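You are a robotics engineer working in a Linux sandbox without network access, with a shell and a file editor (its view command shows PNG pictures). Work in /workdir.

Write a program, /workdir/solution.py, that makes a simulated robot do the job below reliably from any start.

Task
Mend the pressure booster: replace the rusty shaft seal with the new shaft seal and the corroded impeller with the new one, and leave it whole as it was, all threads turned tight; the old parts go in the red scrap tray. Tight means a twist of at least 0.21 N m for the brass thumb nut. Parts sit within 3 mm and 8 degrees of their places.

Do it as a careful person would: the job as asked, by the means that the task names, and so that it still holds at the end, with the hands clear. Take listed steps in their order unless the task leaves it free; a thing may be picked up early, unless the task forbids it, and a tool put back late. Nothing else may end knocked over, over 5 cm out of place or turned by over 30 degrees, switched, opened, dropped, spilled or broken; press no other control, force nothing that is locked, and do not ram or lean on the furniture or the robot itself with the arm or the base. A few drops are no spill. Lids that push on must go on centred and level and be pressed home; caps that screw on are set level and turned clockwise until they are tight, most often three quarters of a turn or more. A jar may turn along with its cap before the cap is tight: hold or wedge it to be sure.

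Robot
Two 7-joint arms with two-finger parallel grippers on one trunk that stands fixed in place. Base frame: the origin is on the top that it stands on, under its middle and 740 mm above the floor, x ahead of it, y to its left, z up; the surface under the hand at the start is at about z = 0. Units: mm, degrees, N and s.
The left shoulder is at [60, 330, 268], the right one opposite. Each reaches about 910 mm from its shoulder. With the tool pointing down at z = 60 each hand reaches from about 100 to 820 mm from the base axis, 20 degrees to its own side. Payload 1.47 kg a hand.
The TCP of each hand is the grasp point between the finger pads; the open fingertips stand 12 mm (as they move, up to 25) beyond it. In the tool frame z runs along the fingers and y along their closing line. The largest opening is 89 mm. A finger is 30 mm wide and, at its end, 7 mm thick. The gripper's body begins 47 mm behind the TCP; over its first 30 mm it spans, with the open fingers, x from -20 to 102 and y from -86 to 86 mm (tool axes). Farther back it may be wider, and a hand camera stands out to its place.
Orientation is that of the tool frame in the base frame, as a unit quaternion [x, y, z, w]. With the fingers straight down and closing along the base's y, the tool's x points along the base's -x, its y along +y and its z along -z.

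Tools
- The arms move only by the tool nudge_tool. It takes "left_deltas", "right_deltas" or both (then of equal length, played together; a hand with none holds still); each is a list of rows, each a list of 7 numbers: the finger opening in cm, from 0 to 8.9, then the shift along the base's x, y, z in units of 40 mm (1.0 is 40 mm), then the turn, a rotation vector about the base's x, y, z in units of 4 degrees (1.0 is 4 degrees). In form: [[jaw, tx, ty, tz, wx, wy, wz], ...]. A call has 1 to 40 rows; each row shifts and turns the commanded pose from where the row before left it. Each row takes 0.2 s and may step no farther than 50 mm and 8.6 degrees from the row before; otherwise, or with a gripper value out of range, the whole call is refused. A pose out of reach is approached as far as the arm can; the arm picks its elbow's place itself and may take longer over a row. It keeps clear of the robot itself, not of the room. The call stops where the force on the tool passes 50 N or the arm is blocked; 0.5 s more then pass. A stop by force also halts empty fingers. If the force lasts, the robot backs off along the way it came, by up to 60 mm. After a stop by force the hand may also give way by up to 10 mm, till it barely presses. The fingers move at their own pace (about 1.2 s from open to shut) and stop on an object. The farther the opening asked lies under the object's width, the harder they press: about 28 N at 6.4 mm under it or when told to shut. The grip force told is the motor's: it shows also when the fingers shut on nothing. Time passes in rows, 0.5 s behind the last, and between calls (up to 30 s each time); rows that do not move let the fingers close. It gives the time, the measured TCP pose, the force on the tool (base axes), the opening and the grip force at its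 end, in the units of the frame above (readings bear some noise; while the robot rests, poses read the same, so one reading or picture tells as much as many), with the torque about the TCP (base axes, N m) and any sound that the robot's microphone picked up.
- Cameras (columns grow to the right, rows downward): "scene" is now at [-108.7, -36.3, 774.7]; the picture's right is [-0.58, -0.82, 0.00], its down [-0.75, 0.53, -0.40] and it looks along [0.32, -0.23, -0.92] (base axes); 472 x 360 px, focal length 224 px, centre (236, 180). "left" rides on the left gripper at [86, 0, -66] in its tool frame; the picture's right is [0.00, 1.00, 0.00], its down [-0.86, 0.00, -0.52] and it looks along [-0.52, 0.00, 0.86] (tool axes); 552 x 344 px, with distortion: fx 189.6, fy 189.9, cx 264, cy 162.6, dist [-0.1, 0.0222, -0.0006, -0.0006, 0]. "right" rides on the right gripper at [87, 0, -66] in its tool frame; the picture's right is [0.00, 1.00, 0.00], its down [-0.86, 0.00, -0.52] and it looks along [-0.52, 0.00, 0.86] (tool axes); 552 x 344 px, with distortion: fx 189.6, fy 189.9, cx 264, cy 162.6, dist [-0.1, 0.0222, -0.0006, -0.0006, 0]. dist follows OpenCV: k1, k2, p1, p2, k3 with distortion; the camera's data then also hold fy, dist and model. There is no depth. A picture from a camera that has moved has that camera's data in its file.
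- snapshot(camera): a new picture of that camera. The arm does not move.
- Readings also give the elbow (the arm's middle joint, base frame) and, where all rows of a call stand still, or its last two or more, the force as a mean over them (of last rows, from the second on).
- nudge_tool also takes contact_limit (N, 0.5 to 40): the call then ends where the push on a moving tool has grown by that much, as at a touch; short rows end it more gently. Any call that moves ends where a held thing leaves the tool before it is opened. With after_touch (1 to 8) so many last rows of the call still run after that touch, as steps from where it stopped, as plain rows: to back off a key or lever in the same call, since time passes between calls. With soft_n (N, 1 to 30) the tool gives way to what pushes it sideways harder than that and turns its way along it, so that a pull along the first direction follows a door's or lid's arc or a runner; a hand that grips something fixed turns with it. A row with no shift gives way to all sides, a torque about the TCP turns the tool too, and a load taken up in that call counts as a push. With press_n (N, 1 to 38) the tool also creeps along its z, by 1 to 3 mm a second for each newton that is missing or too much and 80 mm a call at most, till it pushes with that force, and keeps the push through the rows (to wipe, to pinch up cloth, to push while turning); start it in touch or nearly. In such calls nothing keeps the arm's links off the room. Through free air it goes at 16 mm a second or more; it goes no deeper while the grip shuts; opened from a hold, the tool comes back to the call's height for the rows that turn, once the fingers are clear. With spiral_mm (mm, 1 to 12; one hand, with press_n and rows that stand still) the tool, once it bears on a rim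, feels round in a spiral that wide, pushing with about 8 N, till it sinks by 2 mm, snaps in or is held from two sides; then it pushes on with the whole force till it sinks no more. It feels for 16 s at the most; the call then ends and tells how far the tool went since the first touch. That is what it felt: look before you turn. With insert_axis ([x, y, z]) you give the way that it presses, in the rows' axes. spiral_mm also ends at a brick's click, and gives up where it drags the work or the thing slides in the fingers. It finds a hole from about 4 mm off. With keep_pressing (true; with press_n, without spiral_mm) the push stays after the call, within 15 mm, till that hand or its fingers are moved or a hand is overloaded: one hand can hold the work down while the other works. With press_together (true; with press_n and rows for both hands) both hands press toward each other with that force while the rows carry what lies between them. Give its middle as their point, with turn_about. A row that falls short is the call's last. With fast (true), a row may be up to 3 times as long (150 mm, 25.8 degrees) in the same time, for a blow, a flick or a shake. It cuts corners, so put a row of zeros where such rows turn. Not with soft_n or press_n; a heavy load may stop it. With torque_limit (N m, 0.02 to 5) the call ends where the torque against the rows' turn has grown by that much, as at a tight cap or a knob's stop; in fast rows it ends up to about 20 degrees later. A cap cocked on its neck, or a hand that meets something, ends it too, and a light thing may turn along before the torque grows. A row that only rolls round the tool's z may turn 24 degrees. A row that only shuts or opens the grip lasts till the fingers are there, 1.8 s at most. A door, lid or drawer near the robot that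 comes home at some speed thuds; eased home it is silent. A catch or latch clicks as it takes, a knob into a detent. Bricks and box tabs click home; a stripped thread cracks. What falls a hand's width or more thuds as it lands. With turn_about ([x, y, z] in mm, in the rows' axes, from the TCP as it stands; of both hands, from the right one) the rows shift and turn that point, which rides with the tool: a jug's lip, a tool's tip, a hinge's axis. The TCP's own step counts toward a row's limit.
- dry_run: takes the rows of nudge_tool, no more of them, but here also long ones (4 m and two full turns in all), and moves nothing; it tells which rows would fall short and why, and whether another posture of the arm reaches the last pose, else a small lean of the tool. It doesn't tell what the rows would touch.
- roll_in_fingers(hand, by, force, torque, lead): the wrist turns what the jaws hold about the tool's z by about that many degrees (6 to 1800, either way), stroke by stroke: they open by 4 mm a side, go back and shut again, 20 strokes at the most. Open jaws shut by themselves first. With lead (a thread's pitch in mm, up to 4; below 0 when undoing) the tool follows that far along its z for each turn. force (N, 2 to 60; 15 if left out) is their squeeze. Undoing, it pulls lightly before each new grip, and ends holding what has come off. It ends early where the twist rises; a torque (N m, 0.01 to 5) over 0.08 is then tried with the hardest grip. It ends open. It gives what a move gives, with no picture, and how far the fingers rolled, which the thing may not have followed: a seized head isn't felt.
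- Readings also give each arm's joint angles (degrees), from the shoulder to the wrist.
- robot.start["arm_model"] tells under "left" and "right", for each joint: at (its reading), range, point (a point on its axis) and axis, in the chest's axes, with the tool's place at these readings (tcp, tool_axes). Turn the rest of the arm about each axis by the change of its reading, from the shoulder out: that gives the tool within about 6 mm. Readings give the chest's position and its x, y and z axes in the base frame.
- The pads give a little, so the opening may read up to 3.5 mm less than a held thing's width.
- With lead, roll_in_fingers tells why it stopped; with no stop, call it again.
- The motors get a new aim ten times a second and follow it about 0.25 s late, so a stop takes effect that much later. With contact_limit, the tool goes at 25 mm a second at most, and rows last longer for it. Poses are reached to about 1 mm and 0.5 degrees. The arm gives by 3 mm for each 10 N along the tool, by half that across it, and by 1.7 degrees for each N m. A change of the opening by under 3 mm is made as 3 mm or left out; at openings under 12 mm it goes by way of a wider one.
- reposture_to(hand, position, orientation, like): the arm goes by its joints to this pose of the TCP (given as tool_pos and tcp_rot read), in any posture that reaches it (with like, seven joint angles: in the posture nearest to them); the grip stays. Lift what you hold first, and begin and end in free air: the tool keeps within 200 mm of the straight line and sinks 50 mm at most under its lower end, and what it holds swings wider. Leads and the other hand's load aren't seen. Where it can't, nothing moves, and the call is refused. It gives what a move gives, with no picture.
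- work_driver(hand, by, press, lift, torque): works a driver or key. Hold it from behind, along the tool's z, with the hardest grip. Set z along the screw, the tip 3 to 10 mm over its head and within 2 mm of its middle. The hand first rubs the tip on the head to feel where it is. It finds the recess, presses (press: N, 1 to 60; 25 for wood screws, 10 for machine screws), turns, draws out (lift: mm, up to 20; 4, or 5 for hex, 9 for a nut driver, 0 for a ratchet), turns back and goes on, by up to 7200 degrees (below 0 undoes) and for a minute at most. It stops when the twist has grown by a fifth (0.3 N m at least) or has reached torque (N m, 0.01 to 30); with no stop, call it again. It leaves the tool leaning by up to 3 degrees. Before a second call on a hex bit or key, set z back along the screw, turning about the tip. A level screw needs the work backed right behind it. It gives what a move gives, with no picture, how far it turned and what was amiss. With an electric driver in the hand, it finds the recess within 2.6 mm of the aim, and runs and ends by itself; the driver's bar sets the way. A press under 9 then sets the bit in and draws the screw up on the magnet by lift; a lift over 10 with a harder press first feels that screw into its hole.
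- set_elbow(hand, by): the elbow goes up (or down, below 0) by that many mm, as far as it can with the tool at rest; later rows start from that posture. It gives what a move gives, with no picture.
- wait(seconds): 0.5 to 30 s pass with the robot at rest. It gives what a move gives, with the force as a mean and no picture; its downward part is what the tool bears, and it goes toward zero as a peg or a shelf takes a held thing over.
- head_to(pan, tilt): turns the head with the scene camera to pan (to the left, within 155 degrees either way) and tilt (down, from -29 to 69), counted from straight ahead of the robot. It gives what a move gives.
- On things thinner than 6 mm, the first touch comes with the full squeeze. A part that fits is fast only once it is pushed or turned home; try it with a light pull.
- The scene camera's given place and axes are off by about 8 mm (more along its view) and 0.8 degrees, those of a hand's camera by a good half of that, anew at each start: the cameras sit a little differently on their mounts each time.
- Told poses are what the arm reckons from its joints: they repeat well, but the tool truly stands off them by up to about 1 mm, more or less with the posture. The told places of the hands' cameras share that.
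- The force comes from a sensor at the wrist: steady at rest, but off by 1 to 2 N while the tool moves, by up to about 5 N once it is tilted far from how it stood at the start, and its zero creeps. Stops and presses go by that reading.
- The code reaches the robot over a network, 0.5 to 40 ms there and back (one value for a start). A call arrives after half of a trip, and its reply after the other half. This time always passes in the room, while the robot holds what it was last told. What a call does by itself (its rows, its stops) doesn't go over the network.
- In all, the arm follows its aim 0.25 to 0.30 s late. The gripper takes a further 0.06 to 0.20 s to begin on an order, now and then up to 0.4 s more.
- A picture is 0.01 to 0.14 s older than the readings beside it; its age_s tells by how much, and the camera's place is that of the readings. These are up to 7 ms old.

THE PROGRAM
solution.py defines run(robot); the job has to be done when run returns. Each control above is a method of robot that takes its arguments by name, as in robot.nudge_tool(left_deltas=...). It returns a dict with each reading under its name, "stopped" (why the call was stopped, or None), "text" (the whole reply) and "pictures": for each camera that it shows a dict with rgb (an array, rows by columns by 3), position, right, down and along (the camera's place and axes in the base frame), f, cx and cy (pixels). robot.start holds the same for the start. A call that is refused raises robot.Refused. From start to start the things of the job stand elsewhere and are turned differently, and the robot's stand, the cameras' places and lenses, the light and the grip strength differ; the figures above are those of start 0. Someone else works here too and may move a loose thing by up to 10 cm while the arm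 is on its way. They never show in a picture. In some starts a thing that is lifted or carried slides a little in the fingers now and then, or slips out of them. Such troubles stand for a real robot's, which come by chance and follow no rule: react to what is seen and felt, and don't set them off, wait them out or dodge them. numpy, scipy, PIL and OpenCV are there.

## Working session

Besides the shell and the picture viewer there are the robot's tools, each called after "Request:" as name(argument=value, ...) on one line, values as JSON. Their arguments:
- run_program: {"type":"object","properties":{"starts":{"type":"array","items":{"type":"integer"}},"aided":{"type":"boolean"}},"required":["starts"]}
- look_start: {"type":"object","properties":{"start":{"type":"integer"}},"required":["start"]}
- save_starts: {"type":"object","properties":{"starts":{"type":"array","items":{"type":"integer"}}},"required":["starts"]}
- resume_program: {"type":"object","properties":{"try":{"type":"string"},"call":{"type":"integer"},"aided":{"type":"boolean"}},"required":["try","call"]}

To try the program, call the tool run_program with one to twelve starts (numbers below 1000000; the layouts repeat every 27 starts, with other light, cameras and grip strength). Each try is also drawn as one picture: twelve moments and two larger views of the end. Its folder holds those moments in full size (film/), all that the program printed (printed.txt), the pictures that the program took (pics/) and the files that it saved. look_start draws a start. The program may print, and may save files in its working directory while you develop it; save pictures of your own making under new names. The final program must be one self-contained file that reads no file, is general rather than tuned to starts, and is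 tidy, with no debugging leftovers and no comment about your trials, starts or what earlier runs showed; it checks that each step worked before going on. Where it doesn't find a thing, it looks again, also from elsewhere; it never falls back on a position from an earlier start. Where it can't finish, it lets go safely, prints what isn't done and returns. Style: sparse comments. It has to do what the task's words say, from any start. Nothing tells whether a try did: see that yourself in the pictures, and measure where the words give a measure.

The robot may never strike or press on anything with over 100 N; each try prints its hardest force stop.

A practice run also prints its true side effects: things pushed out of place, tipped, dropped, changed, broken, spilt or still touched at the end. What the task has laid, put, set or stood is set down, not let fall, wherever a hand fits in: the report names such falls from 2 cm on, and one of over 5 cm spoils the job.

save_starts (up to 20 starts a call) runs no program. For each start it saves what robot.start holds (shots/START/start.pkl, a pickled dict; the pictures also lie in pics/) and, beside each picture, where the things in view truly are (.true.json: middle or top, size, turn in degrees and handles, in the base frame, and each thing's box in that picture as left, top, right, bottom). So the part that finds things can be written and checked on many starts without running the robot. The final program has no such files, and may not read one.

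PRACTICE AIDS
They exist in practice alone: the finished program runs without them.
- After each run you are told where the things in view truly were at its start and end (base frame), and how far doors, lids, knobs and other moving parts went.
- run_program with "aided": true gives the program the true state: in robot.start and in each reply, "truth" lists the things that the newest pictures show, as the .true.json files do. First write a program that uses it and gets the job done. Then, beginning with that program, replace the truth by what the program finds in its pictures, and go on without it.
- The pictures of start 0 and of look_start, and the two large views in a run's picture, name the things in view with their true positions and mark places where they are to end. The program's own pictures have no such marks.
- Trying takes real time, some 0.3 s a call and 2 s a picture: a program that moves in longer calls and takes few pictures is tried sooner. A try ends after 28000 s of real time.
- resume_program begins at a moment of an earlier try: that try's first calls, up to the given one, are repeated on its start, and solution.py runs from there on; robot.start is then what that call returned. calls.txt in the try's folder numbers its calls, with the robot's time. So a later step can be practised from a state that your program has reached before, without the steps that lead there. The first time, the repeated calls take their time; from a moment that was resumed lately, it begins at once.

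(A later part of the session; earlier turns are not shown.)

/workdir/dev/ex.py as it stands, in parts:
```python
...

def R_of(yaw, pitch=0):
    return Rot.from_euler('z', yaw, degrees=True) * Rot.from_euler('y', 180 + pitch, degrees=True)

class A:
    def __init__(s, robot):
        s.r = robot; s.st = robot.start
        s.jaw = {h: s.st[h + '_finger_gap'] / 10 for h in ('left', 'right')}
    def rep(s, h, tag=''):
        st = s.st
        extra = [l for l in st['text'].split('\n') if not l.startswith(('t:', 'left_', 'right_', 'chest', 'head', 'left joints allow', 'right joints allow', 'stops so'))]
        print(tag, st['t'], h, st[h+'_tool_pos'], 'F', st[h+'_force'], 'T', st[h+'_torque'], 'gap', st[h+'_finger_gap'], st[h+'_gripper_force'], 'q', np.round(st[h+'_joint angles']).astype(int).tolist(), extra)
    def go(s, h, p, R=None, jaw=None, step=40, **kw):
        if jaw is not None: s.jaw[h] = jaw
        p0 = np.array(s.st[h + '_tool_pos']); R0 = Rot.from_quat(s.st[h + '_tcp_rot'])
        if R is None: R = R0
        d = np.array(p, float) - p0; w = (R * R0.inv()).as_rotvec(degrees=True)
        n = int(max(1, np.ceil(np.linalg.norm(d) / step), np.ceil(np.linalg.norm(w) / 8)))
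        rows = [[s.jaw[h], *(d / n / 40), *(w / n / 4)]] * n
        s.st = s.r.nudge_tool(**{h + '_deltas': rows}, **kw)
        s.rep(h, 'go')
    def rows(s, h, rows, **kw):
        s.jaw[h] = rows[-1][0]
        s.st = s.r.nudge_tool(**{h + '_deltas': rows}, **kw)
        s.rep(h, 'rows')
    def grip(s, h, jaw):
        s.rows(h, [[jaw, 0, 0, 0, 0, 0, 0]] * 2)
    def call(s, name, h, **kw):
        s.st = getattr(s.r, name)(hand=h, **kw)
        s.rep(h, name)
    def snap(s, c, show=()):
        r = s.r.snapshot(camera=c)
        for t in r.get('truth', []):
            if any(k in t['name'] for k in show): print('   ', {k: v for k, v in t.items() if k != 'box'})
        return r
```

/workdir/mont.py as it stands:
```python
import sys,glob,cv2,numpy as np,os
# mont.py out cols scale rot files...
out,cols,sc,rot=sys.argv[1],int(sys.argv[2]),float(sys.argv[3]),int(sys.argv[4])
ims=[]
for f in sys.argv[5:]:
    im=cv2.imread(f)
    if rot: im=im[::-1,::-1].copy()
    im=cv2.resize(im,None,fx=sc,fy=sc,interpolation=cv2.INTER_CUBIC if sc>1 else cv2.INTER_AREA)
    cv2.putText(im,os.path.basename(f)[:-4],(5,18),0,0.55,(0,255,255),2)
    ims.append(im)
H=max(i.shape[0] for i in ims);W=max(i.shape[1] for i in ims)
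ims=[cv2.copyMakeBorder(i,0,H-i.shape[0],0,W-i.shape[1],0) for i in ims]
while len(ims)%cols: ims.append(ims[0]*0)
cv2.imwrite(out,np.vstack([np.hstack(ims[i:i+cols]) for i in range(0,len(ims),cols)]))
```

Request:
run_program(starts=[0], aided=true)

```text
start 0: the program ran to its end; ended at 170 s after 22 calls; force stops 0; side effects: none; picture: runs/006_start0/film.png
truly, at the start (base frame, mm): new shaft seal middle [71.0, 56.0, 11.0], turned 44.0 degrees; new impeller middle [201.0, 73.0, 10.0], turned 143.0 degrees; booster casing middle [147.0, -120.0, 152.0], turned -90.0 degrees; brass thumb nut middle [210.0, -120.0, 172.0], turned -90.0 degrees; brass thumb nut middle [120.0, -65.0, 172.0], turned -90.0 degrees; brass thumb nut middle [120.0, -175.0, 172.0], turned -90.0 degrees; pump scrap top [160.0, -513.0, 4.0], turned -91.0 degrees; booster leaflet middle [438.0, 147.0, 133.0], turned -81.0 degrees; blue float middle [378.0, -340.0, 21.0], turned -79.0 degrees; grey nozzle strip middle [378.0, -620.0, 8.0], turned -76.0 degrees
truly, at the end (base frame, mm): new shaft seal middle [71.0, 56.0, 11.0], turned 44.0 degrees; new impeller middle [201.0, 73.0, 10.0], turned 143.0 degrees; booster casing middle [147.0, -120.0, 152.0], turned -90.0 degrees; brass thumb nut middle [210.0, -120.0, 177.0], turned -52.0 degrees; brass thumb nut middle [120.0, -65.0, 172.0], turned -90.0 degrees; brass thumb nut middle [120.0, -175.0, 172.0], turned -90.0 degrees; pump scrap top [160.0, -513.0, 4.0], turned -91.0 degrees; blue float middle [378.0, -340.0, 21.0], turned -79.0 degrees; blue nozzle strip middle [478.0, -200.0, 8.0], turned -92.0 degrees; booster leaflet middle [438.0, 147.0, 133.0], turned -81.0 degrees; grey nozzle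 strip middle [378.0, -620.0, 8.0], turned -76.0 degrees
0, 15.0], 'yaw': -90.0, 'tilt': 0, 'foot_top_z': [164.0, 179.0]}
roll_in_fingers 108.2 left [209.7, -119.1, 195.8] F [0.0, 0.0, 0.0] T [0.01, -0.02, -0.01] gap 39.1 0.0 q [49, 3, 23, 119, -1, 58, 72] ['fingers rolled: -300.0', 'strokes: 3']
    {'name': 'brass thumb nut', 'centre': [210.0, -120.0, 175.0], 'size': [28.0, 28.0, 15.0], 'yaw': 68.0, 'tilt': 0, 'foot_top_z': [167.0, 182.0]}
    {'name': 'brass thumb nut', 'centre': [120.0, -65.0, 172.0], 'size': [28.0, 28.0, 15.0], 'yaw': -90.0, 'tilt': 0, 'foot_top_z': [164.0, 179.0]}
    {'name': 'brass thumb nut', 'centre': [120.0, -175.0, 172.0], 'size': [28.0, 28.0, 15.0], 'yaw': -90.0, 'tilt': 0, 'foot_top_z': [164.0, 179.0]}
roll_in_fingers 141.0 left [210.3, -118.6, 196.1] F [0.2, -0.1, 0.1] T [0.03, 0.01, -0.01] gap 39.1 0.1 q [43, 3, 29, 119, -1, 58, 12] ['fingers rolled: -300.0', 'strokes: 3']
    {'name': 'brass thumb nut', 'centre': [210.0, -120.0, 176.0], 'size': [28.0, 28.0, 15.0], 'yaw': 8.0, 'tilt': 0, 'foot_top_z': [168.0, 183.0]}
    {'name': 'brass thumb nut', 'centre': [120.0, -65.0, 172.0], 'size': [28.0, 28.0, 15.0], 'yaw': -90.0, 'tilt': 0, 'foot_top_z': [164.0, 179.0]}
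    {'name': 'brass thumb nut', 'centre': [120.0, -175.0, 172.0], 'size': [28.0, 28.0, 15.0], 'yaw': -90.0, 'tilt': 0, 'foot_top_z': [164.0, 179.0]}
roll_in_fingers 166.0 left [209.9, -119.4, 197.2] F [-0.1, -0.2, 0.0] T [0.03, -0.04, 0.0] gap 39.1 0.0 q [44, 2, 28, 120, -1, 57, 133] ['fingers rolled: -300.0', 'strokes: 3']
    {'name': 'brass thumb nut', 'centre': [210.0, -120.0, 177.0], 'size': [28.0, 28.0, 15.0], 'yaw': -52.0, 'tilt': 0, 'foot_top_z': [169.0, 184.0]}
    {'name': 'brass thumb nut', 'centre': [120.0, -65.0, 172.0], 'size': [28.0, 28.0, 15.0], 'yaw': -90.0, 'tilt': 0, 'foot_top_z': [164.0, 179.0]}
    {'name': 'brass thumb nut', 'centre': [120.0, -175.0, 172.0], 'size': [28.0, 28.0, 15.0], 'yaw': -90.0, 'tilt': 0, 'foot_top_z': [164.0, 179.0]}
go 169.6 left [210.1, -119.4, 227.0] F [-0.2, 0.2, 0.0] T [-0.03, -0.05, 0.0] gap 25.1 0.0 q [44, 0, 28, 117, 0, 62, 132] []
    {'name': 'brass thumb nut', 'centre': [210.0, -120.0, 177.0], 'size': [28.0, 28.0, 15.0], 'yaw': -52.0, 'tilt': 0, 'foot_top_z': [169.0, 184.0]}
    {'name': 'brass thumb nut', 'centre': [120.0, -65.0, 172.0], 'size': [28.0, 28.0, 15.0], 'yaw': -90.0, 'tilt': 0, 'foot_top_z': [164.0, 179.0]}
    {'name': 'brass thumb nut', 'centre': [120.0, -175.0, 172.0], 'size': [28.0, 28.0, 15.0], 'yaw': -90.0, 'tilt': 0, 'foot_top_z': [164.0, 179.0]}
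```

```bash
cd /workdir; R=$(ls -d runs/* | tail -1); grep -v "120.0, -65\|120.0, -175" $R/printed.txt | cut -c1-530; python3 mont.py v/a.png 3 1.0 0 $(ls $R/pics/*.png | tail -n +4)
```

```text
go 3.2 left [300.7, -100.4, 329.9] F [0.3, 0.0, 0.3] T [-0.01, 0.03, 0.0] gap 88.7 0.0 q [71, 3, -10, 97, 0, 80, -29] []
go 6.2 left [319.9, -200.7, 280.0] F [0.3, 0.1, 0.1] T [-0.02, 0.05, 0.0] gap 27.6 0.0 q [78, 24, -18, 78, 7, 79, 60] []
go 8.2 left [319.4, -199.7, 35.0] F [0.6, 0.1, 0.0] T [-0.03, 0.07, -0.01] gap 27.6 0.0 q [77, 38, -15, 98, 13, 46, 56] []
go 11.1 left [319.7, -199.2, 25.1] F [0.3, 0.4, 0.6] T [0.02, 0.06, -0.01] gap 27.9 0.4 q [76, 39, -15, 98, 13, 44, 56] ["stopped in row 12 (left hand): the force on the tool changed by as much as was asked; the commanded pose now lies on the row's line, as far along as the tool got"]
go 13.2 left [319.4, -200.1, 280.4] F [0.3, 0.3, 0.0] T [-0.03, 0.05, 0.0] gap 40.0 0.1 q [76, 23, -16, 78, 7, 79, 60] []
go 14.6 left [210.6, -119.6, 239.2] F [0.2, 0.0, 0.1] T [0.0, 0.02, 0.0] gap 40.0 0.0 q [83, 0, -12, 115, 0, 65, 71] []
go 15.6 left [209.9, -120.3, 192.1] F [0.2, 0.0, 0.2] T [-0.03, 0.02, 0.01] gap 40.0 0.0 q [82, 4, -11, 119, 1, 58, 71] []
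rows 17.2 left [210.1, -119.2, 192.5] F [0.8, 3.9, 1.3] T [0.02, 0.03, 0.02] gap 27.9 17.7 q [82, 3, -11, 119, 1, 58, 71] []
    {'name': 'brass thumb nut', 'centre': [210.0, -120.0, 172.0], 'size': [28.0, 28.0, 15.0], 'yaw': -90.0, 'tilt': 0, 'foot_top_z': [164.0, 179.0]}
roll_in_fingers 50.1 left [210.3, -118.8, 193.3] F [0.0, 0.2, 0.2] T [-0.03, -0.01, -0.01] gap 41.9 0.0 q [63, 3, 9, 119, 0, 59, 12] ['fingers rolled: -300.0', 'strokes: 3']
    {'name': 'brass thumb nut', 'centre': [210.0, -120.0, 172.0], 'size': [28.0, 28.0, 15.0], 'yaw': -172.0, 'tilt': 0, 'foot_top_z': [165.0, 180.0]}
roll_in_fingers 75.1 left [210.1, -119.7, 194.2] F [0.2, 0.2, 0.3] T [-0.04, 0.01, -0.01] gap 39.1 0.0 q [58, 3, 14, 119, 0, 58, 132] ['fingers rolled: -300.0', 'strokes: 3']
    {'name': 'brass thumb nut', 'centre': [210.0, -120.0, 174.0], 'size': [28.0, 28.0, 15.0], 'yaw': 128.0, 'tilt': 0, 'foot_top_z': [166.0, 181.0]}
roll_in_fingers 108.2 left [209.7, -119.1, 195.8] F [0.0, 0.0, 0.0] T [0.01, -0.02, -0.01] gap 39.1 0.0 q [49, 3, 23, 119, -1, 58, 72] ['fingers rolled: -300.0', 'strokes: 3']
    {'name': 'brass thumb nut', 'centre': [210.0, -120.0, 175.0], 'size': [28.0, 28.0, 15.0], 'yaw': 68.0, 'tilt': 0, 'foot_top_z': [167.0, 182.0]}
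roll_in_fingers 141.0 left [210.3, -118.6, 196.1] F [0.2, -0.1, 0.1] T [0.03, 0.01, -0.01] gap 39.1 0.1 q [43, 3, 29, 119, -1, 58, 12] ['fingers rolled: -300.0', 'strokes: 3']
    {'name': 'brass thumb nut', 'centre': [210.0, -120.0, 176.0], 'size': [28.0, 28.0, 15.0], 'yaw': 8.0, 'tilt': 0, 'foot_top_z': [168.0, 183.0]}
roll_in_fingers 166.0 left [209.9, -119.4, 197.2] F [-0.1, -0.2, 0.0] T [0.03, -0.04, 0.0] gap 39.1 0.0 q [44, 2, 28, 120, -1, 57, 133] ['fingers rolled: -300.0', 'strokes: 3']
    {'name': 'brass thumb nut', 'centre': [210.0, -120.0, 177.0], 'size': [28.0, 28.0, 15.0], 'yaw': -52.0, 'tilt': 0, 'foot_top_z': [169.0, 184.0]}
go 169.6 left [210.1, -119.4, 227.0] F [-0.2, 0.2, 0.0] T [-0.03, -0.05, 0.0] gap 25.1 0.0 q [44, 0, 28, 117, 0, 62, 132] []
    {'name': 'brass thumb nut', 'centre': [210.0, -120.0, 177.0], 'size': [28.0, 28.0, 15.0], 'yaw': -52.0, 'tilt': 0, 'foot_top_z': [169.0, 184.0]}
```

```bash
cd /workdir; python3 - <<'E'
s=open('dev/ex.py').read()
s=s.replace("def R_of(","def print(*a):\n    open('log.txt','a').write(' '.join(map(str,a))+'\\n')\n\ndef R_of(",1)
s=s.replace("""            if any(k in t['name'] for k in show): print('   ', {k: v for k, v in t.items() if k != 'box'})""",
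"""            line = ' '.join(str(v) for k, v in t.items() if k != 'box')
            if line not in s.seen: print('   ', line); s.seen.add(line)""")
s=s.replace("s.r = robot;","s.seen = set(); s.r = robot;")
open('dev/ex.py','w').write(s)
E
cat runs/006_start0/calls.txt | tail -5; cat dev/ex.py > solution.py; cat >> solution.py <<'E'
def run(robot):
    a = A(robot); h = 'left'
    for k in range(12):
        a.call('roll_in_fingers', h, by=-360, lead=-1.25, force=20)
        a.snap(h)
        if a.st[h+'_finger_gap'] < 30: break
    p = a.st[h+'_tool_pos']
    a.go(h, [p[0], p[1], p[2]+30], jaw=2.4, step=2, contact_limit=10)
    a.snap(h)
E
```

```text
18 141.0 s snapshot
19 166.0 s roll_in_fingers
20 166.1 s snapshot
21 169.6 s nudge_tool
22 169.7 s snapshot
```

Request:
resume_program(try="006_start0", call=19, aided=true)

```text
start 0: the program ran to its end; ended at 425 s after 14 calls; force stops 0; side effects: pump nut0 is still touched; picture: runs/007_start0/film.png
truly, at the start (base frame, mm): new shaft seal middle [71.0, 56.0, 11.0], turned 44.0 degrees; new impeller middle [201.0, 73.0, 10.0], turned 143.0 degrees; booster casing middle [147.0, -120.0, 152.0], turned -90.0 degrees; brass thumb nut middle [210.0, -120.0, 172.0], turned -90.0 degrees; brass thumb nut middle [120.0, -65.0, 172.0], turned -90.0 degrees; brass thumb nut middle [120.0, -175.0, 172.0], turned -90.0 degrees; pump scrap top [160.0, -513.0, 4.0], turned -91.0 degrees; booster leaflet middle [438.0, 147.0, 133.0], turned -81.0 degrees; blue float middle [378.0, -340.0, 21.0], turned -79.0 degrees; grey nozzle strip middle [378.0, -620.0, 8.0], turned -76.0 degrees
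truly, at the end (base frame, mm): new shaft seal middle [71.0, 56.0, 11.0], turned 44.0 degrees; new impeller middle [201.0, 73.0, 10.0], turned 143.0 degrees; booster casing middle [147.0, -120.0, 152.0], turned -90.0 degrees; brass thumb nut middle [210.0, -119.0, 214.0], turned 84.0 degrees; brass thumb nut middle [120.0, -65.0, 172.0], turned -90.0 degrees; brass thumb nut middle [120.0, -175.0, 172.0], turned -90.0 degrees; pump scrap top [160.0, -513.0, 4.0], turned -91.0 degrees; blue float middle [378.0, -340.0, 21.0], turned -79.0 degrees; blue nozzle strip middle [478.0, -200.0, 8.0], turned -92.0 degrees; booster leaflet middle [438.0, 147.0, 133.0], turned -81.0 degrees; grey nozzle strip middle [378.0, -620.0, 8.0], turned -76.0 degrees
```

```bash
cd /workdir; R=$(ls -d runs/* | tail -1); ls $R; cat $R/log.txt | cut -c1-430; python3 mont.py v/a.png 2 1.4 0 $(ls $R/pics/*.png | tail -n 2)
```

```text
calls.txt
film
film.png
log.txt
pics
printed.txt
solution.py
roll_in_fingers 199.8 left [210.0, -119.0, 198.4] F [0.2, 0.0, 0.1] T [0.0, 0.0, 0.0] gap 39.1 0.1 q [42, 2, 30, 120, -1, 57, 133] ['fingers rolled: -360.0', 'strokes: 3']
    new shaft seal [71.0, 56.0, 11.0] [28.0, 27.0, 22.0] 44.0 0 [0.0, 22.0]
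    new impeller [201.0, 73.0, 10.0] [72.0, 72.0, 20.0] 143.0 0 [0.0, 20.0]
    booster casing [147.0, -120.0, 152.0] [133.0, 150.0, 80.0] -90.0 0 [112.0, 192.0]
    brass thumb nut [210.0, -120.0, 178.0] [28.0, 28.0, 15.0] -52.0 0 [170.0, 185.0]
    brass thumb nut [120.0, -65.0, 172.0] [28.0, 28.0, 15.0] -90.0 0 [164.0, 179.0]
    brass thumb nut [120.0, -175.0, 172.0] [28.0, 28.0, 15.0] -90.0 0 [164.0, 179.0]
    pump scrap [160.0, -513.0, 4.0] [114.0, 164.0] -91.0
    blue float [378.0, -340.0, 21.0] [36.0, 36.0, 42.0] -79.0 0 [0.0, 42.0]
    blue nozzle strip [478.0, -200.0, 8.0] [156.0, 28.0, 15.0] -92.0 0 [0.0, 15.0]
    booster leaflet [438.0, 147.0, 133.0] [420.0, 193.0, 265.0] -81.0 0 [0.0, 265.0]
    grey nozzle strip [378.0, -620.0, 8.0] [156.0, 28.0, 15.0] -76.0 0 [0.0, 15.0]
    red scrap tray [160.0, -513.0, 14.0] [120.0, 170.0, 28.0] -91.0 0 [0.0, 28.0]
roll_in_fingers 234.5 left [210.3, -118.6, 200.0] F [0.0, 0.2, 0.2] T [-0.03, -0.02, 0.01] gap 39.1 0.0 q [40, 2, 32, 120, -2, 57, 133] ['fingers rolled: -360.0', 'strokes: 3']
    brass thumb nut [210.0, -120.0, 179.0] [28.0, 28.0, 15.0] -52.0 0 [172.0, 187.0]
roll_in_fingers 290.6 left [210.1, -118.7, 200.9] F [0.1, 0.1, 0.1] T [-0.01, 0.01, 0.01] gap 40.0 0.1 q [37, 2, 35, 120, -2, 57, 14] ['fingers rolled: -203.0', 'strokes: 6', 'stopped: it turns too hard, or the strokes slip, at about 0.55 N m']
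    brass thumb nut [210.0, -120.0, 179.0] [28.0, 28.0, 15.0] -54.0 0 [172.0, 187.0]
roll_in_fingers 348.0 left [209.9, -119.0, 201.9] F [0.1, 0.2, 0.2] T [-0.03, 0.01, 0.0] gap 41.9 0.1 q [36, 2, 36, 120, -3, 58, -41] ['fingers rolled: -360.0', 'strokes: 8']
    brass thumb nut [210.0, -120.0, 179.0] [28.0, 28.0, 15.0] 149.0 0 [172.0, 187.0]
roll_in_fingers 411.9 left [210.3, -118.6, 203.6] F [0.1, 0.2, 0.1] T [-0.02, -0.01, 0.01] gap 41.9 0.1 q [36, 2, 37, 119, -3, 59, -50] ['fingers rolled: -350.0', 'strokes: 7']
    brass thumb nut [210.0, -120.0, 179.0] [28.0, 28.0, 15.0] -116.0 0 [172.0, 187.0]
roll_in_fingers 421.4 left [209.4, -119.4, 209.2] F [0.0, 0.1, -0.3] T [-0.01, 0.0, 0.0] gap 27.6 28.0 q [40, 2, 33, 118, -3, 60, 150] ['fingers rolled: -200.0', 'strokes: 2', 'stopped: it has come off its thread and is still held']
    brass thumb nut [210.0, -120.0, 184.0] [28.0, 28.0, 15.0] 84.0 3 [176.0, 193.0]
go 425.0 left [209.7, -119.3, 239.0] F [-0.5, -0.1, -0.3] T [0.02, -0.09, 0.0] gap 27.6 17.3 q [39, 0, 33, 115, -2, 64, 149] []
    brass thumb nut [210.0, -119.0, 214.0] [28.0, 28.0, 15.0] 84.0 3 [206.0, 223.0]
```

View /workdir/v/a.png

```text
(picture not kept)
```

```bash
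cd /workdir; python3 - <<'E'
s=open('dev/ex.py').read()
s=s.replace("""    def go(s, h, p, R=None""","""        s.truth(st)
    def truth(s, r):
        for t in r.get('truth', []):
            if any(k in t['name'] for k in ('float', 'strip', 'leaflet', 'scrap')): continue
            line = ' '.join(str(v) for k, v in t.items() if k not in ('box','size')).replace('.0','')
            if line not in s.seen: print('      ', line); s.seen.add(line)
    def go(s, h, p, R=None""",1)
i=s.index("        for t in r.get('truth', []):\n            line")
s=s[:i]+"        s.truth(r)\n        return r\n"
s=s.replace("print(tag, st['t'], h,","print(tag, st['t'],")
open('dev/ex.py','w').write(s)
E
sed -n 19,24p runs/007_start0/calls.txt; cat dev/ex.py > solution.py; cat >> solution.py <<'E'
def run(robot):
    a = A(robot); h = 'left'
    a.go(h, [210.1, -119.2, 198.2], R_of(0), jaw=3.8)
    a.rows(h, [[3.8, 0,0,0,0,0,-5]])
    for s in range(3):
        a.grip(h, 2.2)
        for k in range(6):
            a.rows(h, [[2.2, 0,0,1.25*20/360/40,0,0,5]]*2)
        if s < 2:
            a.grip(h, 3.8)
            a.rows(h, [[3.8, 0,0,0,0,0,-6]]*10)
    for k in range(8):
        a.rows(h, [[2.2, 0,0,1/40,0,0,0]])
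    a.snap(h)
E
sed -i 's/a.go(h, \[210.1, -119.2, 198.2\], R_of(0), jaw=3.8)/a.go(h, [210.1, -119.2, 198.2], R_of(120), jaw=3.8); a.go(h, [210.1, -119.2, 198.2], R_of(0))/' solution.py
```

```text
19 166.0 s roll_in_fingers
20 199.8 s roll_in_fingers
21 199.8 s snapshot
22 234.5 s roll_in_fingers
23 234.6 s snapshot
24 290.6 s roll_in_fingers
```

Request:
resume_program(try="007_start0", call=21, aided=true)

```text
start 0: the program ran to its end; ended at 247 s after 37 calls; force stops 0; side effects: pump nut0 is still touched; picture: runs/008_start0/film.png
truly, at the start (base frame, mm): new shaft seal middle [71.0, 56.0, 11.0], turned 44.0 degrees; new impeller middle [201.0, 73.0, 10.0], turned 143.0 degrees; booster casing middle [147.0, -120.0, 152.0], turned -90.0 degrees; brass thumb nut middle [210.0, -120.0, 172.0], turned -90.0 degrees; brass thumb nut middle [120.0, -65.0, 172.0], turned -90.0 degrees; brass thumb nut middle [120.0, -175.0, 172.0], turned -90.0 degrees; pump scrap top [160.0, -513.0, 4.0], turned -91.0 degrees; booster leaflet middle [438.0, 147.0, 133.0], turned -81.0 degrees; blue float middle [378.0, -340.0, 21.0], turned -79.0 degrees; grey nozzle strip middle [378.0, -620.0, 8.0], turned -76.0 degrees
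truly, at the end (base frame, mm): new shaft seal middle [71.0, 56.0, 11.0], turned 44.0 degrees; new impeller middle [201.0, 73.0, 10.0], turned 143.0 degrees; booster casing middle [147.0, -120.0, 152.0], turned -90.0 degrees; brass thumb nut middle [210.0, -120.0, 187.0], turned -58.0 degrees; brass thumb nut middle [120.0, -65.0, 172.0], turned -90.0 degrees; brass thumb nut middle [120.0, -175.0, 172.0], turned -90.0 degrees; pump scrap top [160.0, -513.0, 4.0], turned -91.0 degrees; blue float middle [378.0, -340.0, 21.0], turned -79.0 degrees; blue nozzle strip middle [478.0, -200.0, 8.0], turned -92.0 degrees; booster leaflet middle [438.0, 147.0, 133.0], turned -81.0 degrees; grey nozzle strip middle [378.0, -620.0, 8.0], turned -76.0 degrees; red scrap tray middle [160.0, -513.0, 14.0], turned -91.0 degrees
```

```bash
cd /workdir; R=$(ls -d runs/* | tail -1); cat $R/log.txt | cut -c1-300
```

```text
go 203.6 [210.2, -119.1, 198.1] F [0.2, -0.1, -0.1] T [0.03, 0.01, -0.01] gap 39.1 0.1 q [39, 3, 33, 119, -2, 58, 13] []
       new shaft seal [71, 56, 11] 44 0 [0, 22]
       new impeller [201, 73, 10] 143 0 [0, 20]
       booster casing [147, -120, 152] -90 0 [112, 192]
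       brass thumb nut [210, -120, 178] -52 0 [170, 185]
       brass thumb nut [120, -65, 172] -90 0 [164, 179]
       brass thumb nut [120, -175, 172] -90 0 [164, 179]
go 207.2 [210.5, -119.3, 198.5] F [0.0, 0.1, -0.2] T [-0.01, -0.02, 0.01] gap 39.1 0.0 q [35, 3, 36, 119, -2, 58, -107] []
rows 208.0 [210.3, -119.3, 198.4] F [0.0, 0.2, 0.1] T [-0.03, -0.01, 0.0] gap 39.1 0.0 q [35, 3, 37, 119, -2, 59, -127] []
rows 210.1 [210.4, -119.3, 198.4] F [0.2, 0.2, 0.4] T [-0.03, 0.0, -0.02] gap 27.3 16.8 q [35, 3, 37, 119, -2, 59, -127] []
rows 211.1 [210.4, -119.3, 198.5] F [-0.1, 0.1, 0.2] T [-0.02, -0.02, 0.0] gap 27.3 17.0 q [36, 3, 36, 119, -2, 58, -87] []
       brass thumb nut [210, -120, 178] -12 0 [171, 186]
rows 212.0 [210.3, -119.4, 198.7] F [-0.3, 0.0, 0.0] T [-0.02, 0.0, -0.02] gap 27.3 16.1 q [37, 3, 35, 119, -2, 58, -47] []
       brass thumb nut [210, -120, 178] 28 0 [171, 186]
rows 213.0 [210.4, -119.5, 198.8] F [0.6, 0.0, 0.4] T [0.0, 0.03, -0.01] gap 27.3 17.0 q [38, 3, 34, 119, -2, 58, -7] []
       brass thumb nut [210, -120, 178] 68 0 [171, 186]
rows 214.0 [210.4, -119.3, 198.9] F [-0.1, -0.2, 0.2] T [0.0, -0.01, 0.01] gap 27.3 16.2 q [39, 3, 33, 119, -2, 58, 33] []
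       brass thumb nut [210, -120, 178] 108 0 [171, 186]
rows 215.0 [210.5, -119.3, 199.0] F [0.4, 0.4, 0.6] T [-0.02, -0.01, 0.0] gap 27.3 16.4 q [40, 3, 32, 119, -2, 59, 73] []
       brass thumb nut [210, -120, 179] 148 0 [171, 186]
rows 215.9 [210.5, -119.1, 199.2] F [0.0, 0.4, -0.1] T [-0.01, 0.0, -0.03] gap 27.3 16.5 q [41, 3, 31, 119, -2, 59, 113] []
       brass thumb nut [210, -120, 179] -172 0 [171, 186]
rows 217.3 [210.5, -119.1, 199.1] F [0.0, 0.4, 0.1] T [-0.06, -0.03, 0.0] gap 37.5 0.0 q [41, 3, 31, 119, -2, 59, 113] []
rows 219.9 [210.2, -119.2, 199.2] F [0.1, 0.3, 0.1] T [-0.04, -0.01, 0.0] gap 37.5 0.1 q [34, 3, 38, 119, -2, 59, -127] []
rows 222.0 [210.2, -119.1, 199.2] F [0.0, 0.2, 0.2] T [-0.03, -0.05, 0.02] gap 26.7 16.6 q [34, 3, 38, 119, -2, 59, -127] []
rows 223.8 [210.2, -119.2, 199.3] F [0.3, -0.5, -0.1] T [-0.04, 0.0, 0.0] gap 26.0 13.9 q [35, 3, 37, 119, -2, 59, -87] []
       brass thumb nut [210, -120, 179] -138 0 [171, 186]
rows 224.9 [210.4, -119.3, 199.6] F [0.9, -1.2, -3.0] T [-0.04, -0.02, -0.03] gap 26.0 14.6 q [36, 3, 36, 119, -2, 58, -47] []
       brass thumb nut [210, -120, 179] -98 0 [171, 186]
rows 226.6 [210.1, -119.1, 200.1] F [0.0, 0.2, -0.4] T [-0.02, -0.03, 0.01] gap 26.0 14.8 q [37, 3, 35, 119, -2, 58, -7] []
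       brass thumb nut [210, -120, 179] -58 0 [172, 187]
rows 227.6 [210.3, -119.2, 199.9] F [0.6, -0.4, -0.2] T [-0.01, -0.05, 0.0] gap 26.0 14.3 q [38, 3, 34, 119, -2, 59, 33] []
       brass thumb nut [210, -120, 179] -18 0 [172, 187]
rows 228.6 [210.2, -119.0, 200.2] F [0.1, 0.0, -0.3] T [0.02, 0.0, -0.01] gap 26.0 14.9 q [39, 3, 33, 119, -2, 59, 73] []
       brass thumb nut [210, -120, 180] 22 0 [172, 187]
rows 229.6 [210.1, -118.8, 200.4] F [0.3, -0.3, -0.7] T [0.01, -0.02, 0.01] gap 26.0 14.1 q [40, 3, 32, 119, -2, 59, 113] []
       brass thumb nut [210, -120, 180] 62 0 [172, 187]
rows 230.9 [210.0, -118.9, 200.4] F [0.0, 0.2, 0.0] T [-0.02, -0.01, 0.01] gap 37.5 0.1 q [40, 3, 32, 119, -2, 59, 113] []
       brass thumb nut [210, -120, 179] 63 0 [172, 187]
rows 233.5 [210.2, -118.7, 200.1] F [0.2, 0.0, 0.1] T [0.01, 0.01, 0.0] gap 37.5 0.1 q [33, 3, 39, 119, -2, 59, -127] []
rows 235.1 [210.4, -118.9, 201.2] F [0.1, 0.3, 2.7] T [-0.04, 0.0, 0.01] gap 27.6 21.3 q [33, 3, 39, 119, -2, 59, -127] []
       brass thumb nut [210, -120, 179] 62 0 [172, 187]
rows 236.1 [210.0, -118.8, 201.2] F [0.6, -0.5, 0.3] T [0.0, 0.0, 0.0] gap 27.6 22.1 q [34, 3, 38, 119, -2, 59, -87] []
       brass thumb nut [210, -120, 179] 102 0 [172, 187]
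rows 237.0 [210.1, -118.7, 201.2] F [0.2, 0.1, 0.2] T [-0.01, -0.01, 0.0] gap 27.6 21.1 q [36, 3, 36, 119, -2, 59, -47] []
       brass thumb nut [210, -120, 179] 142 0 [172, 187]
rows 238.0 [209.7, -118.8, 201.3] F [0.0, 0.1, 0.3] T [-0.01, -0.02, -0.01] gap 27.6 21.8 q [37, 3, 35, 119, -2, 59, -7] []
       brass thumb nut [210, -120, 179] -178 0 [172, 187]
rows 239.0 [210.0, -118.7, 201.3] F [0.2, 0.4, 0.3] T [-0.05, 0.0, -0.01] gap 27.6 21.5 q [38, 3, 34, 119, -2, 59, 34] []
       brass thumb nut [210, -120, 179] -137 0 [172, 187]
rows 240.0 [210.1, -118.8, 201.3] F [0.1, 0.0, 0.4] T [-0.01, -0.02, 0.0] gap 27.6 21.5 q [39, 3, 33, 119, -2, 59, 73] []
       brass thumb nut [210, -120, 179] -97 0 [172, 187]
rows 240.9 [209.9, -118.9, 201.8] F [0.2, 0.2, -0.5] T [-0.05, 0.0, 0.0] gap 27.6 21.9 q [40, 3, 32, 119, -2, 59, 113] []
       brass thumb nut [210, -120, 180] -58 0 [172, 187]
rows 241.7 [209.9, -119.0, 202.5] F [0.1, 0.2, -0.4] T [-0.03, -0.02, 0.0] gap 27.6 21.4 q [40, 3, 32, 118, -2, 59, 113] []
       brass thumb nut [210, -120, 180] -58 0 [173, 188]
rows 242.5 [209.9, -118.9, 203.4] F [0.1, 0.4, -0.3] T [-0.05, 0.0, 0.0] gap 27.6 21.7 q [40, 3, 32, 118, -2, 60, 113] []
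       brass thumb nut [210, -120, 181] -58 0 [174, 189]
rows 243.3 [209.7, -118.8, 204.8] F [-0.2, 0.2, -0.4] T [-0.01, -0.04, -0.01] gap 27.6 21.3 q [40, 3, 32, 118, -2, 60, 113] []
       brass thumb nut [210, -119, 182] -58 0 [175, 190]
rows 244.0 [209.8, -119.0, 206.0] F [-0.1, 0.0, -0.3] T [-0.01, -0.03, -0.01] gap 27.6 21.3 q [40, 2, 32, 118, -2, 60, 113] []
       brass thumb nut [210, -120, 184] -58 0 [176, 191]
rows 244.8 [210.0, -118.8, 206.9] F [0.0, 0.3, -0.2] T [-0.04, 0.0, -0.01] gap 27.6 21.6 q [40, 2, 32, 118, -2, 60, 113] []
       brass thumb nut [210, -120, 185] -58 0 [177, 192]
rows 245.6 [209.9, -119.1, 207.9] F [0.1, 0.2, -0.3] T [-0.02, 0.01, -0.01] gap 27.6 21.6 q [40, 2, 32, 118, -2, 60, 113] []
       brass thumb nut [210, -120, 186] -58 0 [178, 193]
rows 246.4 [209.9, -119.3, 208.7] F [0.2, 0.2, -0.3] T [-0.04, 0.02, -0.01] gap 27.6 21.5 q [40, 2, 32, 118, -2, 60, 113] []
       brass thumb nut [210, -120, 186] -58 0 [179, 194]
rows 247.1 [210.0, -119.2, 209.6] F [0.0, 0.2, -0.4] T [-0.03, 0.0, 0.0] gap 27.6 21.3 q [40, 2, 32, 118, -2, 60, 113] []
       brass thumb nut [210, -120, 187] -58 0 [180, 195]
```

```bash
cd /workdir; cat dev/ex.py > solution.py; cat >> solution.py <<'E'
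def undo(a, h, x, y, az):
    a.go(h, [x, y, 240], R_of(az+180), jaw=3.8)
    a.go(h, [x, y, 240], R_of(az+180-135))
    a.go(h, [x, y, 191.5])
    a.go(h, [x, y, 191.5])
    for s in range(9):
        dz = 1.25*22.5/360/40
        rows = [[2.0,0,0,0,0,0,0]] + [[2.0,0,0,dz,0,0,22.5/4]]*(12 if s < 8 else 6)
        if s < 8: rows += [[3.6,0,0,0,0,0,0]] + [[3.6,0,0,0,0,0,-22.5/4]]*12
        a.rows(h, rows)
    p = a.st[h+'_tool_pos']
    a.go(h, [p[0], p[1], p[2]+20], step=2, contact_limit=6)
    a.go(h, [p[0], p[1], 260])

def put(a, h, x, y, z, R):
    a.go(h, [x, y, 260], R)
    a.go(h, [x, y, z+8], R)
    a.go(h, [x, y, z-5], R, step=1, contact_limit=3)
    a.grip(h, 4.5)
    a.go(h, [x, y, 260], R)

def run(robot):
    a = A(robot); h = 'left'
    a.jaw[h] = 2.2
    a.go(h, [210, -120, 260])
    put(a, h, 300, -130, 30, R_of(180))
    undo(a, h, 120, -65, -81)
    put(a, h, 300, -200, 27, R_of(180))
    undo(a, h, 120, -175, -83)
    put(a, h, 300, -270, 27, R_of(180))
    a.go(h, [150, -120, 260], R_of(180), jaw=5.5)
    a.snap(h)
    a.go(h, [150, -120, 197], R_of(180))
    a.go(h, [150, -120, 197], R_of(180))
    a.snap(h)
    a.grip(h, 0)
    a.snap(h)
    for k in range(4):
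        a.rows(h, [[0,0,0,2/40,0,0,0]]*(2 if k < 2 else 20), contact_limit=30)
    a.rows(h, [[0,0,0,0,0,0,0]]*4)
    a.snap(h)
E
```

```text
(no output)
```

Request:
resume_program(try="008_start0", call=57, aided=true)

```text
start 0: the program ran to its end; ended at 381 s after 59 calls; force stops 0; side effects: none; picture: runs/009_start0/film.png
truly, at the start (base frame, mm): new shaft seal middle [71.0, 56.0, 11.0], turned 44.0 degrees; new impeller middle [201.0, 73.0, 10.0], turned 143.0 degrees; booster casing middle [147.0, -120.0, 152.0], turned -90.0 degrees; brass thumb nut middle [210.0, -120.0, 172.0], turned -90.0 degrees; brass thumb nut middle [120.0, -65.0, 172.0], turned -90.0 degrees; brass thumb nut middle [120.0, -175.0, 172.0], turned -90.0 degrees; pump scrap top [160.0, -513.0, 4.0], turned -91.0 degrees; booster leaflet middle [438.0, 147.0, 133.0], turned -81.0 degrees; blue float middle [378.0, -340.0, 21.0], turned -79.0 degrees; grey nozzle strip middle [378.0, -620.0, 8.0], turned -76.0 degrees
truly, at the end (base frame, mm): new shaft seal middle [71.0, 56.0, 11.0], turned 44.0 degrees; new impeller middle [201.0, 73.0, 10.0], turned 143.0 degrees; booster casing middle [146.0, -120.0, 152.0], turned -90.0 degrees; brass thumb nut middle [300.0, -130.0, 8.0], turned -98.0 degrees; brass thumb nut middle [300.0, -201.0, 8.0], turned 112.0 degrees; brass thumb nut middle [120.0, -175.0, 172.0], turned -90.0 degrees; pump scrap top [160.0, -513.0, 4.0], turned -91.0 degrees; blue float middle [378.0, -340.0, 21.0], turned -79.0 degrees; blue nozzle strip middle [478.0, -200.0, 8.0], turned -92.0 degrees; booster leaflet middle [438.0, 147.0, 133.0], turned -81.0 degrees; grey nozzle strip middle [378.0, -620.0, 8.0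], turned -76.0 degrees
```

```bash
cd /workdir; R=$(ls -d runs/* | tail -1); cat $R/log.txt | cut -c1-200 | sed -n '8,45p;88,200p'; python3 mont.py v/a.png 2 1.4 0 $(ls $R/pics/*.png | tail -n 4)
```

```text
go 249.9 [300.6, -131.2, 261.0] F [-0.1, 0.3, 0.0] T [-0.04, -0.03, 0.01] gap 27.6 20.9 q [35, 10, 30, 101, -5, 70, 66] []
       brass thumb nut [301, -132, 239] -98 0 [231, 246]
go 251.7 [298.7, -129.5, 37.0] F [-0.1, 0.2, -0.3] T [-0.04, -0.02, 0.0] gap 27.6 21.5 q [40, 28, 24, 117, -18, 38, 75] []
       brass thumb nut [299, -130, 15] -98 0 [7, 22]
go 254.5 [300.4, -129.3, 29.8] F [0.1, 0.1, 0.5] T [0.0, -0.03, 0.01] gap 27.6 21.9 q [40, 29, 23, 117, -18, 38, 75] ["stopped in row 12 (left hand): the force on the tool changed by as much as was as
       brass thumb nut [300, -130, 8] -98 0 [0, 15]
rows 255.9 [300.5, -129.4, 29.7] F [0.1, 0.1, 0.3] T [-0.01, 0.0, 0.01] gap 45.0 0.1 q [40, 29, 23, 116, -18, 38, 75] []
go 257.7 [299.5, -129.7, 260.7] F [-0.1, 0.4, 0.0] T [-0.06, -0.05, 0.0] gap 45.0 0.1 q [35, 9, 29, 102, -5, 70, 66] []
go 260.5 [120.2, -65.2, 238.9] F [0.2, 0.3, 0.0] T [-0.03, 0.0, -0.01] gap 38.1 0.1 q [46, -16, 33, 129, 10, 65, -8] []
go 264.4 [120.0, -65.1, 240.7] F [0.1, 0.1, 0.3] T [0.0, 0.01, 0.0] gap 38.1 0.0 q [62, -15, 18, 129, 5, 65, -139] []
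go 265.6 [120.1, -65.2, 191.7] F [0.1, 0.1, 0.2] T [0.0, -0.01, 0.0] gap 38.1 0.0 q [62, -12, 19, 135, 4, 56, -138] []
go 266.3 [120.1, -65.3, 192.1] F [0.1, 0.1, 0.0] T [-0.01, -0.01, 0.0] gap 38.1 0.0 q [62, -12, 19, 135, 4, 56, -138] []
rows 272.9 [120.1, -65.2, 192.9] F [0.1, 0.2, -0.1] T [-0.02, 0.01, -0.01] gap 36.3 0.2 q [61, -12, 20, 135, 5, 56, -139] []
       brass thumb nut [120, -65, 172] 160 0 [165, 180]
rows 279.7 [120.2, -65.5, 193.9] F [0.2, 0.3, 0.5] T [-0.03, 0.02, -0.01] gap 36.3 0.0 q [62, -11, 19, 134, 5, 57, -139] []
       brass thumb nut [120, -65, 173] 73 0 [166, 181]
rows 286.5 [119.7, -65.0, 195.3] F [0.1, 0.2, 0.1] T [-0.03, -0.01, 0.0] gap 36.3 0.1 q [62, -12, 18, 134, 4, 57, -139] []
       brass thumb nut [120, -65, 174] -16 0 [167, 182]
rows 293.2 [120.3, -64.8, 196.2] F [0.2, 0.2, 0.2] T [-0.01, 0.03, -0.01] gap 36.3 0.1 q [62, -12, 18, 134, 4, 57, -138] []
       brass thumb nut [120, -65, 175] -108 0 [168, 183]
rows 299.6 [120.3, -65.8, 198.0] F [0.1, 0.0, 0.3] T [-0.01, 0.01, 0.01] gap 36.3 0.0 q [63, -12, 18, 134, 4, 57, -139] []
       brass thumb nut [120, -65, 176] 155 0 [169, 184]
rows 306.2 [120.5, -65.1, 199.0] F [0.0, 0.3, 0.7] T [-0.04, -0.02, 0.0] gap 36.3 0.0 q [63, -12, 18, 134, 4, 58, -139] []
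       brass thumb nut [120, -65, 177] 74 0 [170, 185]
rows 313.0 [119.9, -65.1, 199.9] F [0.0, 0.2, 0.2] T [-0.03, -0.02, 0.0] gap 36.3 0.0 q [63, -12, 17, 134, 4, 58, -138] []
       brass thumb nut [120, -65, 178] -16 0 [171, 186]
rows 319.9 [120.2, -65.4, 201.2] F [0.2, 0.3, 0.2] T [-0.04, 0.02, -0.01] gap 36.3 0.0 q [63, -12, 17, 134, 4, 58, -138] []
       brass thumb nut [120, -65, 179] -106 0 [171, 186]
rows 322.5 [120.2, -63.7, 201.1] F [-0.6, 3.5, 0.4] T [0.11, -0.01, 0.01] gap 26.0 24.2 q [48, -14, 32, 134, 8, 58, -6] []
       brass thumb nut [120, -65, 179] 31 0 [172, 187]
go 325.1 [120.2, -64.9, 222.0] F [0.1, 0.1, -0.4] T [-0.01, 0.0, -0.01] gap 26.0 24.4 q [48, -15, 31, 132, 9, 62, -7] []
       brass thumb nut [120, -66, 199] 31 0 [192, 207]
go 325.9 [120.2, -63.5, 260.0] F [0.4, 0.3, -0.3] T [-0.03, 0.03, 0.0] gap 26.0 24.5 q [48, -17, 30, 127, 9, 68, -8] []
       brass thumb nut [120, -65, 238] 31 0 [230, 245]
go 328.7 [299.3, -200.2, 259.8] F [0.1, 0.2, -0.4] T [-0.03, -0.01, -0.01] gap 26.0 24.2 q [46, 23, 26, 84, -10, 75, 72] []
       brass thumb nut [300, -201, 237] 112 0 [230, 245]
go 330.4 [300.4, -200.4, 34.6] F [0.1, -0.2, -0.4] T [0.01, -0.01, 0.01] gap 26.0 25.2 q [48, 38, 20, 100, -17, 45, 77] []
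       brass thumb nut [301, -201, 12] 112 0 [5, 20]
```

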